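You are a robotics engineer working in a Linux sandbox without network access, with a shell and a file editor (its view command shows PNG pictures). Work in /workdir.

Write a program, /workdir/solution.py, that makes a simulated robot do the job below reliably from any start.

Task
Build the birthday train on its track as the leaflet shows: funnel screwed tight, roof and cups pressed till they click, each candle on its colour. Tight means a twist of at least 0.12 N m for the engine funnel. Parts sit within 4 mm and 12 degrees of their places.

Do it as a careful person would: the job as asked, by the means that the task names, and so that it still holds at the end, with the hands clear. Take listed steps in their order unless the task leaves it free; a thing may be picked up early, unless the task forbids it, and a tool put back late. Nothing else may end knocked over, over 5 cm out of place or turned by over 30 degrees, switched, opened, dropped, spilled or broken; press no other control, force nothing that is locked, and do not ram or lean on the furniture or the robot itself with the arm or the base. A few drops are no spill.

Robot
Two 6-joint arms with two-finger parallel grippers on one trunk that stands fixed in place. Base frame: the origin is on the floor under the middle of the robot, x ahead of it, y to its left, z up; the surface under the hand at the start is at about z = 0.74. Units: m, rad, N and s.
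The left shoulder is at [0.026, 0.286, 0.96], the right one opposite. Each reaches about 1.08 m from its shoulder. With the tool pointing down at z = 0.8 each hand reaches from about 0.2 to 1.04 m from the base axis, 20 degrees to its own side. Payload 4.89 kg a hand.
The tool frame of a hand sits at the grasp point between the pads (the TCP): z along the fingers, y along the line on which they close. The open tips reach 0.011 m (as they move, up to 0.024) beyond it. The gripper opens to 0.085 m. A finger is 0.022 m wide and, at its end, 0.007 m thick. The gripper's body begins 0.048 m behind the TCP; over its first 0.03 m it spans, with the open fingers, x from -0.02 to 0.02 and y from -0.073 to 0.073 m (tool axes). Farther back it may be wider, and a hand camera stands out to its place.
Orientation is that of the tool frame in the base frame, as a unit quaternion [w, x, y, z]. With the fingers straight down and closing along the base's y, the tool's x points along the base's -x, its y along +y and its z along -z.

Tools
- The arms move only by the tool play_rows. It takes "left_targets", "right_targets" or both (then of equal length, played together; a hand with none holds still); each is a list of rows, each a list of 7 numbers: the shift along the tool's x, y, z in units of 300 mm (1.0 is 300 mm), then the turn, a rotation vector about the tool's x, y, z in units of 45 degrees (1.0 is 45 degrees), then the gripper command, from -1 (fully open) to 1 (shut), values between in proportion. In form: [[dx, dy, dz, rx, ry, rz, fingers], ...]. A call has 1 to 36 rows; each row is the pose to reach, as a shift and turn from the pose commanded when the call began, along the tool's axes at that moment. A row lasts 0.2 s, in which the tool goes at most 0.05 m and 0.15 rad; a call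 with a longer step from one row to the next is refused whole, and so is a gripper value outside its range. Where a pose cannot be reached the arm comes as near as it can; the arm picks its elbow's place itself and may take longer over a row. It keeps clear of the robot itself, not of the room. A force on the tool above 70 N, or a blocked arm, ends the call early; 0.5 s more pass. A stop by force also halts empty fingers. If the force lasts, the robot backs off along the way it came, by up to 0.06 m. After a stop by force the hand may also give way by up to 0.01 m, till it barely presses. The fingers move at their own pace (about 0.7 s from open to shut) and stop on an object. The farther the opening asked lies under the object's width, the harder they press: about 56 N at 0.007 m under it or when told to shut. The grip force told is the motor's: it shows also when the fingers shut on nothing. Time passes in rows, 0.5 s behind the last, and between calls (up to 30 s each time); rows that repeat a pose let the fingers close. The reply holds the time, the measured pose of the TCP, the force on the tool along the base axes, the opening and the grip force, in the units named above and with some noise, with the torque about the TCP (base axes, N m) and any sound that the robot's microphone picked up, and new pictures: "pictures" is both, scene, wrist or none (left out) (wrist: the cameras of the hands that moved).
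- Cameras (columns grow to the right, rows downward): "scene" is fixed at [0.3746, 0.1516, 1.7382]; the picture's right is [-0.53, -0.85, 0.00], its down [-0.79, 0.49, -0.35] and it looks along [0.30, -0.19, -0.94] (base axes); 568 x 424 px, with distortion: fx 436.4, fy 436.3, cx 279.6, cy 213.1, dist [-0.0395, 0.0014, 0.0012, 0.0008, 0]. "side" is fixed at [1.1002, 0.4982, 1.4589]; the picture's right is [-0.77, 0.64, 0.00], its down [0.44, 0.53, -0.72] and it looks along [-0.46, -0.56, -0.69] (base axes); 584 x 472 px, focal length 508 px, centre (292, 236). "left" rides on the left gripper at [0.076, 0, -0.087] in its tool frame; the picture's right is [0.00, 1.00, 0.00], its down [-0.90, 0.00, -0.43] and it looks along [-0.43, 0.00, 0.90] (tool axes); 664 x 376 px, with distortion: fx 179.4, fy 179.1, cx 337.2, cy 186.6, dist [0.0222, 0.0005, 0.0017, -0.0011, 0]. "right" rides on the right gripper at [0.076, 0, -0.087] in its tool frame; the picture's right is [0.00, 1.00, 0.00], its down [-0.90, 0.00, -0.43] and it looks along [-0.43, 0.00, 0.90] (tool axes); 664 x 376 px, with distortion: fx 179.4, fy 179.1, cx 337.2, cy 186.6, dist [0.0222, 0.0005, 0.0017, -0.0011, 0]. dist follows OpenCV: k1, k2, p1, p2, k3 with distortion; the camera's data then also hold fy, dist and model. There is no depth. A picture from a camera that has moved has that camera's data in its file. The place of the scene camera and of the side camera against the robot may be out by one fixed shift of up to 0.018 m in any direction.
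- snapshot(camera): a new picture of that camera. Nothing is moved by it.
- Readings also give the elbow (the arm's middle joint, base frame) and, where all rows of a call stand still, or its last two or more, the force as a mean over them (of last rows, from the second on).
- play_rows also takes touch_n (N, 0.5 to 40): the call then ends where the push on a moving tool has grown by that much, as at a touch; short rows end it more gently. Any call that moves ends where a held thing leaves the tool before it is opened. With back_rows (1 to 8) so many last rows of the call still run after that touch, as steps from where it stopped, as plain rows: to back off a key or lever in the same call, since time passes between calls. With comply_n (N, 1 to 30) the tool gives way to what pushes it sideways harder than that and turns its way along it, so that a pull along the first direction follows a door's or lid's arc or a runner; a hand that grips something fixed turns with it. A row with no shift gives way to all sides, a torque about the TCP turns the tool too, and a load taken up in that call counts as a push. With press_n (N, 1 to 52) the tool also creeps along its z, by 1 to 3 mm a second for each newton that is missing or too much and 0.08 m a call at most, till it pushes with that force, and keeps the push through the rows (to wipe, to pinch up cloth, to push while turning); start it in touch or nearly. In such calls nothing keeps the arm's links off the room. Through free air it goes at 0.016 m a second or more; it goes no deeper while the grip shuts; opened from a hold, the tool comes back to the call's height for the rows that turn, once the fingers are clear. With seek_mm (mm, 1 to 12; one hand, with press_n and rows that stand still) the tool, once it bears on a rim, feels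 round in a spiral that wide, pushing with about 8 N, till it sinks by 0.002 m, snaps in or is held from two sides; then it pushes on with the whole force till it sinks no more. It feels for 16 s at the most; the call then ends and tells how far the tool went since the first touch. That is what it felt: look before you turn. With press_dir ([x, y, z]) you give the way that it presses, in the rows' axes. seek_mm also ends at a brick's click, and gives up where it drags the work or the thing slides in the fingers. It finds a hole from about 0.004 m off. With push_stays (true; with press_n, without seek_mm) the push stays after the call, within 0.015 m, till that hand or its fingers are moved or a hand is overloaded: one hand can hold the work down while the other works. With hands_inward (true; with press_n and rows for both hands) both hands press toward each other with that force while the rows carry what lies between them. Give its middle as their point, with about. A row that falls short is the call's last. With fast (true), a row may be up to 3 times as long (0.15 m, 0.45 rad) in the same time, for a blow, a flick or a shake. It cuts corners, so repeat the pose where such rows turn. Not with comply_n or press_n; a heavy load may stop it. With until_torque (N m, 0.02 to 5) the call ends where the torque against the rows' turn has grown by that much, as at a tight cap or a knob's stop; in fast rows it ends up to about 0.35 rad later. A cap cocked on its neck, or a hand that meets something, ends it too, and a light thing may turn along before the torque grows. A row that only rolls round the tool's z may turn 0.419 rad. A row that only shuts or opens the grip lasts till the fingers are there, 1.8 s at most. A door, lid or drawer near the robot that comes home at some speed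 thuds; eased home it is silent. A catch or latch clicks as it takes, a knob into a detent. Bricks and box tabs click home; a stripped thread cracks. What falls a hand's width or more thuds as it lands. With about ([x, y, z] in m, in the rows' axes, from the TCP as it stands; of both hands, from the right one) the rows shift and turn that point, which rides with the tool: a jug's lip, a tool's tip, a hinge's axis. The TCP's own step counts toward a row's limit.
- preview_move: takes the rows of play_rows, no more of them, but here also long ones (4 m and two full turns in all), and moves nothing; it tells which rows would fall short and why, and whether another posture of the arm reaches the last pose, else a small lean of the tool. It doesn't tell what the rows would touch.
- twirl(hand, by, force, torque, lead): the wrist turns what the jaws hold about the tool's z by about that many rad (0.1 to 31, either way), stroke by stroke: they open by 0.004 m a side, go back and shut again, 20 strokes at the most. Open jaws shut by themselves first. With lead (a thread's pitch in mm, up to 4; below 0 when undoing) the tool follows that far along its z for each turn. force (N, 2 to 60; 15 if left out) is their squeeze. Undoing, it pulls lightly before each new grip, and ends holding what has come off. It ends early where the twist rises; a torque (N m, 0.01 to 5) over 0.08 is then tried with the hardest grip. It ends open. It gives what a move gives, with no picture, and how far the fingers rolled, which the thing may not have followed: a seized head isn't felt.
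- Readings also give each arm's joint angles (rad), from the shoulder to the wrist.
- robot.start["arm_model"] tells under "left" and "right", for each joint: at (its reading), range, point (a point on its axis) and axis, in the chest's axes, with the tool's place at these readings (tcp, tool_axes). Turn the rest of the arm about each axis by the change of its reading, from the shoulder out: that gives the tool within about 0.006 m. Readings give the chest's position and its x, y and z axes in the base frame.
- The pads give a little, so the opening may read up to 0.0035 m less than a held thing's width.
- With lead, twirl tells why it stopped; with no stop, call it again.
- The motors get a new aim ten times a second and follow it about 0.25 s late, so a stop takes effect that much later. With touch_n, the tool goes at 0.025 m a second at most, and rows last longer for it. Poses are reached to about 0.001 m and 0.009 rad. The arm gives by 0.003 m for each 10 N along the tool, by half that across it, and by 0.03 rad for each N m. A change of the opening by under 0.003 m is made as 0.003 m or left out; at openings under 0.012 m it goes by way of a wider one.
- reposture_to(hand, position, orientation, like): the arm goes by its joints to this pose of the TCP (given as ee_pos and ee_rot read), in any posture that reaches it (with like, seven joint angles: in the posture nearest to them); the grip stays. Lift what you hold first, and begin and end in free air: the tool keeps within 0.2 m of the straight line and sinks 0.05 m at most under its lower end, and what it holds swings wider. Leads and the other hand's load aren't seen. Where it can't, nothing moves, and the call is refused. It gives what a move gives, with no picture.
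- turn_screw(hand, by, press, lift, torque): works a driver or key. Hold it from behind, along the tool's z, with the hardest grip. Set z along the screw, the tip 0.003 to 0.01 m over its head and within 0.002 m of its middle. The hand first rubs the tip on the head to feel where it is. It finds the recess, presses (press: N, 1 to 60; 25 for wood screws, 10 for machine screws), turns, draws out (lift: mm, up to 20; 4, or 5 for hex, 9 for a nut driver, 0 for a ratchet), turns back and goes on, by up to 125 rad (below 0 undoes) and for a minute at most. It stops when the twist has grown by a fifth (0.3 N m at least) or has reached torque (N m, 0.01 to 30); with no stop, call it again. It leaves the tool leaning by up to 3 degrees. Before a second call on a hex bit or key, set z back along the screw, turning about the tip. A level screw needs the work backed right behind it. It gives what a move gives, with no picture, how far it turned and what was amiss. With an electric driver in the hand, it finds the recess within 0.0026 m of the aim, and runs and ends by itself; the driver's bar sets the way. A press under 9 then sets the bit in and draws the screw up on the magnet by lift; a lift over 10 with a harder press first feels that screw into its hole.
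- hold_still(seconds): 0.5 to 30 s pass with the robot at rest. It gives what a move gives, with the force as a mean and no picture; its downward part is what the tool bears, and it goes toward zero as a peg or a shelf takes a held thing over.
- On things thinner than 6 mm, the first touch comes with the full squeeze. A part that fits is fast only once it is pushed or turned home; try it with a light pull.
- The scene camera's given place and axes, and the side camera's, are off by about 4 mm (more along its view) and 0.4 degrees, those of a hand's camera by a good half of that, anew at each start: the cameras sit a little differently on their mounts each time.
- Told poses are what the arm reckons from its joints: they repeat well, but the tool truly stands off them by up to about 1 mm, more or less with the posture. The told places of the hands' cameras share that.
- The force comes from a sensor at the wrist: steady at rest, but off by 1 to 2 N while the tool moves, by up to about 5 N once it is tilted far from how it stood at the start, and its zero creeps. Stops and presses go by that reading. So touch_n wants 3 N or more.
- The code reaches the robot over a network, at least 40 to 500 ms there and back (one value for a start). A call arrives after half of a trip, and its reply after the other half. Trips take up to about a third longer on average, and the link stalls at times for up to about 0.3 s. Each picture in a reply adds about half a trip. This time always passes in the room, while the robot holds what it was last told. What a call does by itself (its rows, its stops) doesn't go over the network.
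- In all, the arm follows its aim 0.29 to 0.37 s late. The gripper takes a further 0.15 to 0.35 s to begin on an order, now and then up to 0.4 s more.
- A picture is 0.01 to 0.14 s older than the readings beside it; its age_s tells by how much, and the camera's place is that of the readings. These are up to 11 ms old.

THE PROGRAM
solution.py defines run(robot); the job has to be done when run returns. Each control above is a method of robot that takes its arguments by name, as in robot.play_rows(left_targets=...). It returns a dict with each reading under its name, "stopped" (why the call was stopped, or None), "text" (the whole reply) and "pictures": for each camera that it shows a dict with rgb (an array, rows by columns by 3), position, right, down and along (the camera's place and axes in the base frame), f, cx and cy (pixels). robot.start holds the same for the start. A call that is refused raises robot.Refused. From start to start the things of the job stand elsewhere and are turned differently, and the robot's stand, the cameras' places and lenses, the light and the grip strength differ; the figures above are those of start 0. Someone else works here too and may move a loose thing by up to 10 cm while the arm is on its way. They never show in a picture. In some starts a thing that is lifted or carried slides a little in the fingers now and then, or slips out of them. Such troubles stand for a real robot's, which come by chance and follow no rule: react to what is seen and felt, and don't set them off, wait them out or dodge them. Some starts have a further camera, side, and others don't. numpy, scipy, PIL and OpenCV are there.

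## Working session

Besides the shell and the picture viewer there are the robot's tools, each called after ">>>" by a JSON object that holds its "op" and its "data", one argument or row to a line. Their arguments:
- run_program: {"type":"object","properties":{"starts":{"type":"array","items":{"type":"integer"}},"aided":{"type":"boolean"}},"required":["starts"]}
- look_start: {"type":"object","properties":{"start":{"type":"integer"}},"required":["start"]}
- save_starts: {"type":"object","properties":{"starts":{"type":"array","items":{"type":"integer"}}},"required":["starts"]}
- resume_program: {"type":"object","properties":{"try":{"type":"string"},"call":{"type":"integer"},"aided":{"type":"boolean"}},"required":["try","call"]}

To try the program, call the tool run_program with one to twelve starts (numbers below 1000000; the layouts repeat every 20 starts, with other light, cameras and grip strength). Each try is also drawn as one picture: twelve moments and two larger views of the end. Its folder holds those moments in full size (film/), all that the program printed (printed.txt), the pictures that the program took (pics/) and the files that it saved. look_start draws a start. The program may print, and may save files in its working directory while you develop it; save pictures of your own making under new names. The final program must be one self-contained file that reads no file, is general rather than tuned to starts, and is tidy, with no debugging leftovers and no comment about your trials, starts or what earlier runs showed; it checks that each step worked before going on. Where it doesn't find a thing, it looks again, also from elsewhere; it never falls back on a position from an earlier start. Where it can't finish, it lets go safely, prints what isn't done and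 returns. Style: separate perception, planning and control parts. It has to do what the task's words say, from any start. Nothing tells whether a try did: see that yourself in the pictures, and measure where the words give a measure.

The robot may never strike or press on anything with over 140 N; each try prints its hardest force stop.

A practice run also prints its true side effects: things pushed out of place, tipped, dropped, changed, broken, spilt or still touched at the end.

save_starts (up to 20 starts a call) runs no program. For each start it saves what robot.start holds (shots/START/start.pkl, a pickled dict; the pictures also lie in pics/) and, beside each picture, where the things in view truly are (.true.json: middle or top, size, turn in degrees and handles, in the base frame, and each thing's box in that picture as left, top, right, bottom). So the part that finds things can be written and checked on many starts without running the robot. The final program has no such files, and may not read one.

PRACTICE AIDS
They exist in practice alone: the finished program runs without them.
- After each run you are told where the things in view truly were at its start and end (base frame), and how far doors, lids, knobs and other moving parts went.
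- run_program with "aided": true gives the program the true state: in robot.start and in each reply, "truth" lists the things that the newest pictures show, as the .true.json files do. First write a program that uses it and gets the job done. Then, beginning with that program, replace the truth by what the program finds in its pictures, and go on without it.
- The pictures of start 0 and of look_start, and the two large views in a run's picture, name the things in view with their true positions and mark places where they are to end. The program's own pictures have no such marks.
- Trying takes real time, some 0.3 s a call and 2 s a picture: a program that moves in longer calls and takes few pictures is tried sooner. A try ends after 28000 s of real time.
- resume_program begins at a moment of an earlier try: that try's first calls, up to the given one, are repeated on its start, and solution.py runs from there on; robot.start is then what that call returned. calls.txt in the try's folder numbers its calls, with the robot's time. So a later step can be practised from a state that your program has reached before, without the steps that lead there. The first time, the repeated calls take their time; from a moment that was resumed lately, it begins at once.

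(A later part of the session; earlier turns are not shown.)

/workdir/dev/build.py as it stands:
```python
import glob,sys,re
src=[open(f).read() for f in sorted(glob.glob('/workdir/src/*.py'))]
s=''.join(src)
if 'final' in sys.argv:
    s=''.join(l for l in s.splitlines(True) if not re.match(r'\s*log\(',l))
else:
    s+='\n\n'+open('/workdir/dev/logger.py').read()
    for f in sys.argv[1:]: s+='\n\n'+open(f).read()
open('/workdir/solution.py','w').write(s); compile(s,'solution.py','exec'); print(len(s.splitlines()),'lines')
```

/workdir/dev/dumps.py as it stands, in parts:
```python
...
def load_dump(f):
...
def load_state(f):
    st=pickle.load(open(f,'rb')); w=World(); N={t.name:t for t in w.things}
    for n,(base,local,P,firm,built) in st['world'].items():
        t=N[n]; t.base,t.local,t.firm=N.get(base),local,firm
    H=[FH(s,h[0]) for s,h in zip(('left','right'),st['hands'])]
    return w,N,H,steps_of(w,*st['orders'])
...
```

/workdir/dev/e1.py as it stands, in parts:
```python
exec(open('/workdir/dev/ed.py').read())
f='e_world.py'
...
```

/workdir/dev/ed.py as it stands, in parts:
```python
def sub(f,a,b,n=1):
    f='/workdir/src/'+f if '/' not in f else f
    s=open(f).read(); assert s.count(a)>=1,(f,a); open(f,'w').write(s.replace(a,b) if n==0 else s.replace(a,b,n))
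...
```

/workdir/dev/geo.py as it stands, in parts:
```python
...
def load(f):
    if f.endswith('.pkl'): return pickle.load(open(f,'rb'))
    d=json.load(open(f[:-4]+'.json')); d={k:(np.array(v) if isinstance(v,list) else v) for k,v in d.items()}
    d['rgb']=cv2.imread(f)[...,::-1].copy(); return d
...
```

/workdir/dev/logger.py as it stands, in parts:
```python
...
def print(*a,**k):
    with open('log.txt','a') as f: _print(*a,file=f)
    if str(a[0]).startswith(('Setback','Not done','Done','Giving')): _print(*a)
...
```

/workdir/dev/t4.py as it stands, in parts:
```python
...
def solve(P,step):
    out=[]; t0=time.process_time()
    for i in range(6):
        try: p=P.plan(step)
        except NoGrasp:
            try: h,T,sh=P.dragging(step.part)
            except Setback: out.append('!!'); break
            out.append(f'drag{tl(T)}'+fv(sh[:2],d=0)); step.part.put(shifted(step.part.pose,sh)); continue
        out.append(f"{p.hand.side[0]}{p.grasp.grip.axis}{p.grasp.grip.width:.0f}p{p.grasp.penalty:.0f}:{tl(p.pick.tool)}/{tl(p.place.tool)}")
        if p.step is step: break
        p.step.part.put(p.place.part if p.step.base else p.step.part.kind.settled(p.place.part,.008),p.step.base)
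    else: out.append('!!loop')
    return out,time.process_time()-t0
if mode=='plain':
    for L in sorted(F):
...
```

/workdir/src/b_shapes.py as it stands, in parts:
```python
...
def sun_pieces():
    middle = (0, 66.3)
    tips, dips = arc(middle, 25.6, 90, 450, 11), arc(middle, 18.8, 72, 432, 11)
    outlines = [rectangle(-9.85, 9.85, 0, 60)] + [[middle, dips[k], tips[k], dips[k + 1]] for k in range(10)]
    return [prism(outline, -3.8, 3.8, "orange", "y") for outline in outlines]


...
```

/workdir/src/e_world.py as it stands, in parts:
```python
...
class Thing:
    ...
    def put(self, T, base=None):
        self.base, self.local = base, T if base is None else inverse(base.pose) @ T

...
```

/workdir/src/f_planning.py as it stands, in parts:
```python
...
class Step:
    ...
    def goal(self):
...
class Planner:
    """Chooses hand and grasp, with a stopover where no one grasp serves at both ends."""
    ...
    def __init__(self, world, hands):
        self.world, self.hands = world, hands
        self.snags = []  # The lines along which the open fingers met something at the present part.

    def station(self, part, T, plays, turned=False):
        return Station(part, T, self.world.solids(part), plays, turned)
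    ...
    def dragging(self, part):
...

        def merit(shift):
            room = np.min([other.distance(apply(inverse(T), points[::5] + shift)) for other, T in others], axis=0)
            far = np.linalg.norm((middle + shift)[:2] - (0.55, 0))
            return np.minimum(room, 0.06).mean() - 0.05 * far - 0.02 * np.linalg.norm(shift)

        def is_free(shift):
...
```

```bash
cd /workdir; grep -v "final\|spot" runs/030*/log.txt | cut -c1-200
```

```text
  t 746.4 cpu 1 call 296
-- number seen True *m0.69(0.63 -0.32 -0.03)(0.04 -0.04 1.17) m0.67 m0.43 (0.976 0.218 0.745)
  grip left y tilt 30 gap 8.1 F (-0.5 0.4 0.4) N 48.3 
DROP number (0.851 0.170 0.896) up 0.78
   HEARD ['heard: thud'] call 305
Setback: practice drop of the number
  SETBACK call 305 t 764.5 [('left', None, '(0.874 0.182 0.929)', 0.0281, 0.0281), ('right', None, '(0.419 -0.518 1.071)', 0.0203, 0.02)] heard: thud
  anyhow number 5 1.36/0.54 up0.01 0.85/0.32 up0.06 0.81/0.36 up-0.05 0.67/0.26 up-0.01 0.35/0.14 up0.02 (0.936 0.185 0.744) cpu 20
  felt (-0.46 0.41 0.08)(0.01 -0.11 0.08) F (-0.3 0.2 0.9) M [-0.03, -0.01, 0.01] gap 0.0 stopped in row 5 (left hand): touch
  drag by (-1 10 0)
  dragged (-0.02 -0.85 0.24)(-0.21 -0.25 0.08) F (0.5 -1.8 5.2) M [-0.02, 0.04, 0.05] gap 0.0 
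  anyhow number 5 1.41/0.61 up0.01 1.21/0.47 up0.02 0.66/0.32 up0.14 0.33/0.26 up-0.07 0.30/0.22 up0.12 (0.935 0.194 0.744) cpu 38
  felt (0.18 -0.15 0.08)(-0.11 -0.01 -0.26) F (-0.5 -0.5 0.6) M [0.08, -0.02, 0.0] gap 0.0 stopped in row 5 (left hand): touch
  drag by (3 -10 0)
  dragged (0.02 1.49 -0.06)(0.01 -0.11 -0.38) F (-1.0 2.1 6.4) M [-0.03, 0.07, -0.02] gap 0.0 
  anyhow number 5 1.34/0.53 up0.01 0.71/0.32 up0.12 0.70/0.31 up0.12 0.66/0.25 up0.03 0.29/0.32 up0.00 (0.937 0.185 0.744) cpu 56
-- number seen True *m0.57(-1.94 -0.26 -1.16)(-2.06 -0.14 1.49) m0.57 (0.922 0.230 0.744)
  felt (0.77 0.13 -0.12)(0.00 0.00 -0.32) F (-0.2 -0.6 0.1) M [0.1, 0.0, 0.0] gap 0.0 stopped in row 5 (left hand): touch
  drag by (-2 10 0)
  dragged (0.78 -0.81 0.23)(-0.06 -0.25 -0.48) F (1.4 -1.7 6.3) M [0.05, -0.02, -0.02] gap 0.0 
  anyhow number 5 1.44/0.64 up0.01 1.06/0.45 up-0.01 0.68/0.32 up0.15 0.62/0.26 up-0.00 0.34/0.27 up-0.46 (0.935 0.195 0.744) cpu 81
  felt (0.20 0.26 0.08)(0.34 0.03 -0.21) F (0.4 0.0 0.3) M [-0.01, 0.08, -0.02] gap 0.0 stopped in row 5 (left hand): touch
  drag by (2 -10 0)
  dragged (0.99 1.40 0.04)(0.35 -0.08 -0.21) F (-0.3 2.2 6.0) M [-0.03, 0.11, -0.02] gap 0.0 
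  anyhow number 5 1.38/0.56 up0.01 1.37/0.56 up0.00 0.77/0.36 up0.11 0.73/0.33 up0.11 0.32/0.25 up0.14 (0.937 0.186 0.744) cpu 97
-- number seen True *m0.59(-1.85 -0.34 -1.13)(-1.92 -0.46 1.26) m0.59 (0.922 0.230 0.744)
  felt (0.31 0.00 0.18)(-0.16 -0.01 -0.17) F (-0.1 -0.5 0.2) M [0.05, 0.01, 0.02] gap 0.0 stopped in row 5 (left hand): touch
  drag by (2 -10 0)
  dragged (0.70 0.54 0.03)(0.01 -0.16 -0.25) F (-0.6 2.0 6.4) M [0.05, 0.04, 0.01] gap 0.0 
  anyhow number 5 1.37/0.57 up0.02 0.94/0.35 up0.01 0.82/0.38 up0.00 0.65/0.22 up0.06 0.31/0.19 up0.10 (0.940 0.177 0.743) cpu 123
-- number seen True *m0.54(-0.09 -0.22 -0.24)(-0.42 -0.27 0.12) m0.50 (0.926 0.221 0.744)
  grip left x tilt 0 gap 20.0 F (0.5 0.0 -0.3) N 41.4 STOPOVER
  inhand *m0.84(-0.46 -0.05 -0.32)(-0.04 -0.10 0.04) gap 20.0
  felt (0.65 -0.76 -3.44)(0.12 0.16 -0.19) F (0.7 -0.3 0.1) M [0.01, 0.05, 0.0] gap 20.0 stopped in row 10 (left hand): touch
  placed number m0.77  (-0.63 -1.07 -1.06)(-0.66 0.39 -0.52) 
Setback: the number gets no nearer to its place
  SETBACK call 386 t 1072.6 [('left', None, '(0.554 0.018 0.794)', 0.0372, 0.0373), ('right', None, '(0.418 -0.518 1.071)', 0.0203, 0.02)] 
  anyhow number 5 1.63/0.76 up-0.00 1.62/0.76 up-0.00 0.96/0.35 up0.00 0.87/0.32 up0.00 0.56/0.28 up-0.00 (0.580 -0.000 0.744) cpu 146
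-- number seen True *m0.81(0.21 -0.45 -0.38)(-1.07 -1.28 0.68) m0.81 (0.544 0.029 0.744)
  grip right x tilt 50 gap 48.1 F (1.3 -0.3 -1.4) N 46.9 STOPOVER
  inhand *m0.87(0.67 0.29 0.58)(-0.11 -0.18 0.11) gap 48.1
  felt (-0.09 0.21 0.40)(-0.09 -0.06 -0.03) F (0.0 1.2 2.1) M [-0.15, 0.04, -0.07] gap 48.1 stopped in row 10 (right hand): touch
  placed number m0.95  (-0.01 -0.22 -0.09)(0.43 0.05 -0.57) 
-- number seen True *m0.88(-0.64 -0.20 0.12)(0.03 0.02 0.05) m0.88 m0.47 (0.583 -0.004 0.740)
  grip right y tilt 10 gap 8.1 F (0.1 -0.5 0.8) N 47.7 
  inhand *m0.76(0.16 0.02 0.01)(0.08 0.10 0.04) gap 8.1
  target True m0.73(-0.33 -0.01 0.37)(0.03 0.05 0.06)
  felt (0.01 0.32 12.28)(0.05 0.22 -0.02) F (-0.3 -0.4 1.2) M [0.07, 0.05, 0.01] gap 8.1 stopped in row 10 (right hand): touch
  felt (-0.09 -0.18 12.18)(0.06 0.07 -0.12) F (0.5 0.0 0.4) M [-0.02, 0.03, 0.01] gap 8.1 stopped in row 3 (right hand): touch
  sought (-0.09 -0.38 -0.32)(0.06 0.07 -0.12) F (-0.2 -0.9 4.5) M [0.08, 0.05, 0.03] gap 8.1 
  felt (-0.19 -0.38 -0.32)(0.06 0.07 -0.12) F (0.2 0.0 1.7) M [0.01, 0.07, 0.04] gap 8.1 stopped in row 3 (right hand): touch
  placed number m0.91  (0.11 -0.94 0.29)(-1.09 0.69 -0.35) 
  t 1162.5 cpu 154 call 422
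-- sun seen True m0.82 *m0.83(-0.69 1.39 -0.30)(-0.01 -0.05 -0.64) (0.954 0.284 0.746)
  grip left y tilt 10 gap 8.1 F (-0.5 0.2 0.1) N 47.4 
DROP sun (0.899 0.178 0.830) up 0.97
Setback: practice drop of the sun
  SETBACK call 431 t 1181.2 [('left', None, '(0.905 0.187 0.869)', 0.0281, 0.0281), ('right', None, '(0.421 -0.521 1.069)', 0.0161, 0.016)] 
  anyhow sun 5 1.58/0.70 up0.00 0.49/0.19 up0.19 0.39/0.20 up0.14 0.15/0.24 up0.35 0.09/0.13 up-0.27 (0.947 0.161 0.744) cpu 170
-- sun seen True *m0.84(-0.64 0.17 0.99)(-0.23 0.20 -0.01) m0.83 (0.902 0.170 0.744)
  grip left x tilt 0 gap 20.0 F (0.8 0.1 0.4) N 40.3 STOPOVER
  inhand *m0.70(-0.57 0.09 -0.21)(0.01 0.11 0.08) m0.73(-0.35 0.08 -1.80)(0.01 0.06 0.09) m0.73(0.08 0.04 -8.69)(-0.00 -15.69 0.05) gap 20.0
  felt (0.18 0.37 -3.66)(0.05 -0.16 0.08) F (-0.2 -0.6 0.9) M [0.07, -0.02, 0.02] gap 20.0 stopped in row 10 (left hand): touch
  placed sun m0.87  (0.87 0.50 -1.07)(-0.15 -2.35 -0.28) 
  anyhow sun 5 1.65/0.79 up0.01 1.65/0.78 up0.01 1.65/0.78 up0.01 0.41/0.21 up0.08 0.27/0.13 up0.23 (0.581 0.160 0.744) cpu 194
-- sun seen True *m0.78(0.40 0.99 -0.07)(0.96 -0.28 0.52) m0.75 (0.581 0.115 0.744)
  grip left x tilt 50 gap 20.0 F (-1.0 0.3 1.0) N 39.6 STOPOVER
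  inhand *m0.70(0.01 0.08 -0.00)(-0.13 0.00 0.12) m0.70(0.00 0.08 -0.00)(-0.13 0.00 0.12) m0.73(2.76 0.04 -0.07)(-0.08 -7.52 0.08) gap 20.0
  felt (0.12 -0.58 0.93)(0.11 0.02 0.11) F (-0.3 0.6 0.5) M [-0.04, -0.01, -0.01] gap 20.0 stopped in row 9 (left hand): touch
  placed sun m0.87  (1.13 0.87 -0.73)(0.46 -0.33 0.34) 
-- sun seen True m0.70 *m0.70(-0.78 -1.08 -0.32)(-0.07 -0.03 0.03) (0.580 0.160 0.740)
  grip left y tilt 1 gap 8.1 F (-0.3 -0.1 0.8) N 47.5 
  inhand *m0.64(-0.04 0.23 -0.05)(-0.25 0.10 0.05) gap 8.1
  target True m0.83(-0.12 -0.09 0.49)(0.04 0.08 -0.14)
  felt (-0.34 -0.22 -0.53)(-0.06 -0.14 -0.02) F (-0.2 0.0 0.7) M [0.03, -0.03, 0.01] gap 8.1 stopped in row 16 (left hand): touch
  placed sun m0.96  (-0.87 0.14 -0.38)(1.31 0.56 -0.57) 
Giving up: end of practice
Done: the train is built
```

```bash
cd /workdir; export OMP_NUM_THREADS=1; ls runs/030*/ov*anyhow* | head -2; cat > /tmp/b.py <<'E'
exec(open('/workdir/dev/dumps.py').read())
sf='runs/030_start68/state296.pkl'
w,N,views,held=load_dump(sorted(glob.glob('runs/030_start68/d*anyhow*'))[0])
d=pickle.load(open(sorted(glob.glob('runs/030_start68/d*anyhow*'))[0],'rb'))
pickle.dump((sf,17,d['extra'][2]),open('/tmp/fail_x_68.pkl','wb'))
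d=pickle.load(open(sorted(glob.glob('runs/027_start70/d*anyhow*'))[-1],'rb'))
pickle.dump(('runs/027_start70/state348.pkl',17,d['extra'][2]),open('/tmp/fail_x_70.pkl','wb'))
E
python /tmp/b.py; cp /tmp/fail_fall-v_1_25.pkl /tmp/fail_x_25.pkl; cp /tmp/fail_fall-v_1_37.pkl /tmp/fail_x_37.pkl; python dev/t8.py '/tmp/fail_x_*'
```

```text
runs/030_start68/ov002_anyhow_number.jpg
runs/030_start68/ov003_anyhow_number.jpg
/tmp/fail_x_25.pkl sun reach 1590 free 70 clear 0 []
/tmp/fail_x_37.pkl sun reach 826 free 42 clear 0 []
/tmp/fail_x_68.pkl number reach 222 free 26 clear 0 []
/tmp/fail_x_70.pkl number reach 276 free 0 clear 0 []
```

View /tmp/why.png

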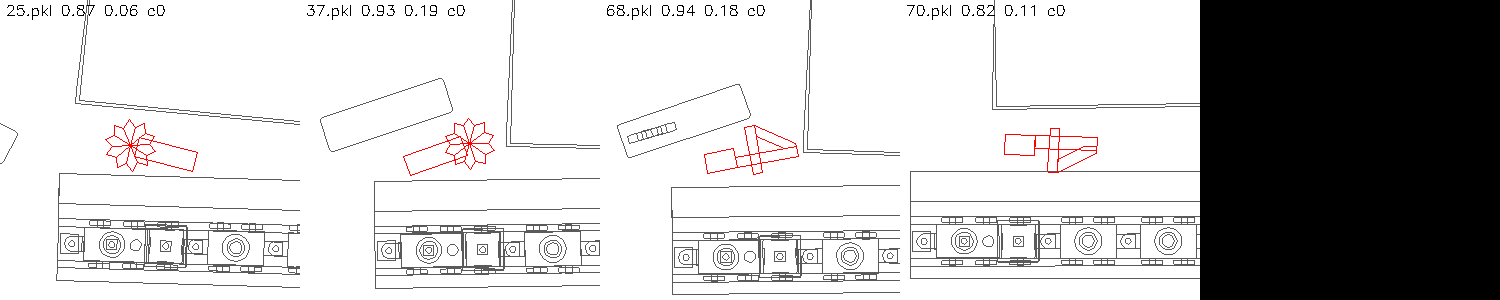

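```bash
cd /workdir; export OMP_NUM_THREADS=1; cat dev/ed.py; python - <<'E'
exec(open('/workdir/dev/ed.py').read())
sub('src/f_planning.py','''        self.snags = []  # The lines along which the open fingers met something at the present part.
''','''        self.snags = []  # The lines along which the open fingers met something at the present part.
        self.tight_spots = []  # Where parts lay that could not be grasped.
''')
sub('src/f_planning.py','''
        def merit(shift):
''','''        self.tight_spots.append(middle)

        def merit(shift):
''')
sub('src/f_planning.py','''            return np.minimum(room, 0.06).mean() - 0.05 * far - 0.02 * np.linalg.norm(shift)
''','''            tried = np.exp(-np.linalg.norm(self.tight_spots - (middle + shift), axis=1) / 0.01).sum()
            return np.minimum(room, 0.06).mean() - 0.05 * far - 0.02 * np.linalg.norm(shift) - 0.02 * tried
''')
E
cat > /tmp/c.py <<'E'
import sys; args=sys.argv[1:]; sys.argv=['x','none','0','0']
src=open('/workdir/dev/t4.py').read().split("if mode=='plain'")[0].replace('range(6)','range(10)'); exec(src)
for f in args:
    sf,k,T=pickle.load(open(f,'rb')); w,N,H,steps=load_state(sf); P=Planner(w,H)
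    for s in steps[:k]: s.part.put(s.goal(),s.base)
    s=steps[k]; s.part.put(T); print(f,solve(P,s),flush=True)
E
python /tmp/c.py /tmp/fail_x_*
```

```text
def sub(f,a,b,n=1):
    f='/workdir/src/'+f if '/' not in f else f
    s=open(f).read(); assert s.count(a)>=1,(f,a); open(f,'w').write(s.replace(a,b) if n==0 else s.replace(a,b,n))
def between(f,a,b,new):
    f='/workdir/src/'+f if '/' not in f else f
    s=open(f).read(); i=s.index(a); j=s.index(b,i) if b else len(s); open(f,'w').write(s[:i]+new+s[j:])
/tmp/fail_x_25.pkl (['drag0(8 70)', 'lx49p6:0/0', 'lx20p8:40/50', 'ly8p0:0/0'], 14.176371586)
/tmp/fail_x_37.pkl (['drag0(-2 20)', 'drag10(23 -33)', 'drag10(-30 63)', 'drag0(-4 20)', 'drag0(25 -66)', 'drag0(-10 -17)', 'drag0(-9 49)', 'drag0(1 -50)', 'drag0(8 49)', 'drag0(-7 -29)', '!!loop'], 15.516330276)
/tmp/fail_x_68.pkl (['drag0(-5 30)', 'drag0(-4 -50)', 'drag0(-1 70)', 'drag0(21 -56)', 'drag0(-21 21)', 'drag0(-5 50)', 'drag0(1 -70)', 'drag0(17 25)', 'drag0(-17 -47)', 'drag0(-1 100)', '!!loop'], 11.344310095999997)
/tmp/fail_x_70.pkl (['drag0(-0 290)', 'drag0(-237 -166)', 'lx19p4:32/0', 'lx48p8:40/50', 'ly8p0:0/0'], 13.547224045999997)
```

```bash
cd /workdir; export OMP_NUM_THREADS=1; (timeout 560 python dev/t4.py fall 5 60 13 14 15 16 9 10 11 12 > /tmp/f2.txt 2>&1 &) ; timeout 560 python dev/t4.py fall 6 60 0 1 2 3 4 5 6 7 8 > /tmp/f3.txt 2>&1; sleep 10; cat /tmp/f2.txt /tmp/f3.txt; python dev/build.py
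```

```text
26 8 yellow candle 1 [ 0.355 -0.132] [ 0.794 -0.224  0.746] 88 ['!!'] 53.1
28 15 cup 1 3 [ 0.495 -0.197] [ 0.686 -0.387  0.749] 4 ['ry27p0:0/0', 'ry18p6:60/31', 'ry27p0:41/50', 'ry27p0:0/0'] 38.5
5 2 pink wagon 3 [ 0.142 -0.384] [ 0.49  -0.079  0.754] 34 ['lx56p3:40/41', 'lx56p3:59/40'] 26.0
25 15 yellow wagon 3 [ 0.39  -0.248] [ 0.625 -0.287  0.754] -155 ['rx56p3:40/41', 'rx56p3:49/50'] 25.5
26 13 purple wagon 3 [ 0.087 -0.299] [0.556 0.234 0.754] 76 ['lx56p3:40/41', 'rx56p3:49/50'] 26.3
41 16 pink wagon 3 [ 0.23  -0.249] [ 0.648 -0.092  0.754] 91 ['rx56p3:40/41', 'lx56p3:49/50'] 25.2
42 6 teal wagon 3 [ 0.319 -0.25 ] [ 0.773 -0.191  0.754] -33 ['rx56p3:30/51', 'rx56p3:49/50'] 26.4
52 12 yellow wagon 3 [ 0.413 -0.364] [ 0.554 -0.317  0.754] -41 ['rx56p3:40/41', 'rx56p3:49/50', 'ry47p0:0/0'] 28.2
56 1 boiler 5 [-0.162 -0.03 ] [0.789 0.42  0.756] -153 ['lx64p2:41/42', 'lx64p2:48/50', 'ly33p0:0/0'] 38.7
('boiler', np.int64(1)) n 3 ok 3 transfers 2.0 cpu 1.5 max 1.9
('boiler', np.int64(3)) n 1 ok 1 transfers 2.0 cpu 3.7 max 3.7
('boiler', np.int64(5)) n 3 ok 3 transfers 3.0 cpu 24.4 max 38.7
('cab', np.int64(1)) n 5 ok 5 transfers 1.6 cpu 2.3 max 4.7
('cab', np.int64(2)) n 2 ok 2 transfers 2.0 cpu 3.8 max 3.9
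('chassis', np.int64(1)) n 5 ok 5 transfers 2.2 cpu 2.4 max 3.8
('chassis', np.int64(2)) n 2 ok 2 transfers 2.0 cpu 1.8 max 1.8
('funnel', np.int64(1)) n 4 ok 4 transfers 2.8 cpu 6.9 max 11.3
('funnel', np.int64(2)) n 3 ok 3 transfers 3.0 cpu 15.7 max 16.0
('roof', np.int64(1)) n 2 ok 2 transfers 1.0 cpu 0.9 max 0.9
('roof', np.int64(2)) n 5 ok 5 transfers 2.2 cpu 5.4 max 9.3
('wagon', np.int64(1)) n 14 ok 14 transfers 1.2 cpu 2.3 max 4.6
('wagon', np.int64(2)) n 4 ok 4 transfers 2.0 cpu 2.4 max 2.6
('wagon', np.int64(3)) n 7 ok 7 transfers 2.1 cpu 23.5 max 28.2
2463 lines
```

```bash
cd /workdir; export OMP_NUM_THREADS=1; python dev/t8.py '/tmp/fail_fall_5_26*'
```

```text
/tmp/fail_fall_5_26.pkl yellow candle reach 390 free 30 clear 0 []
```

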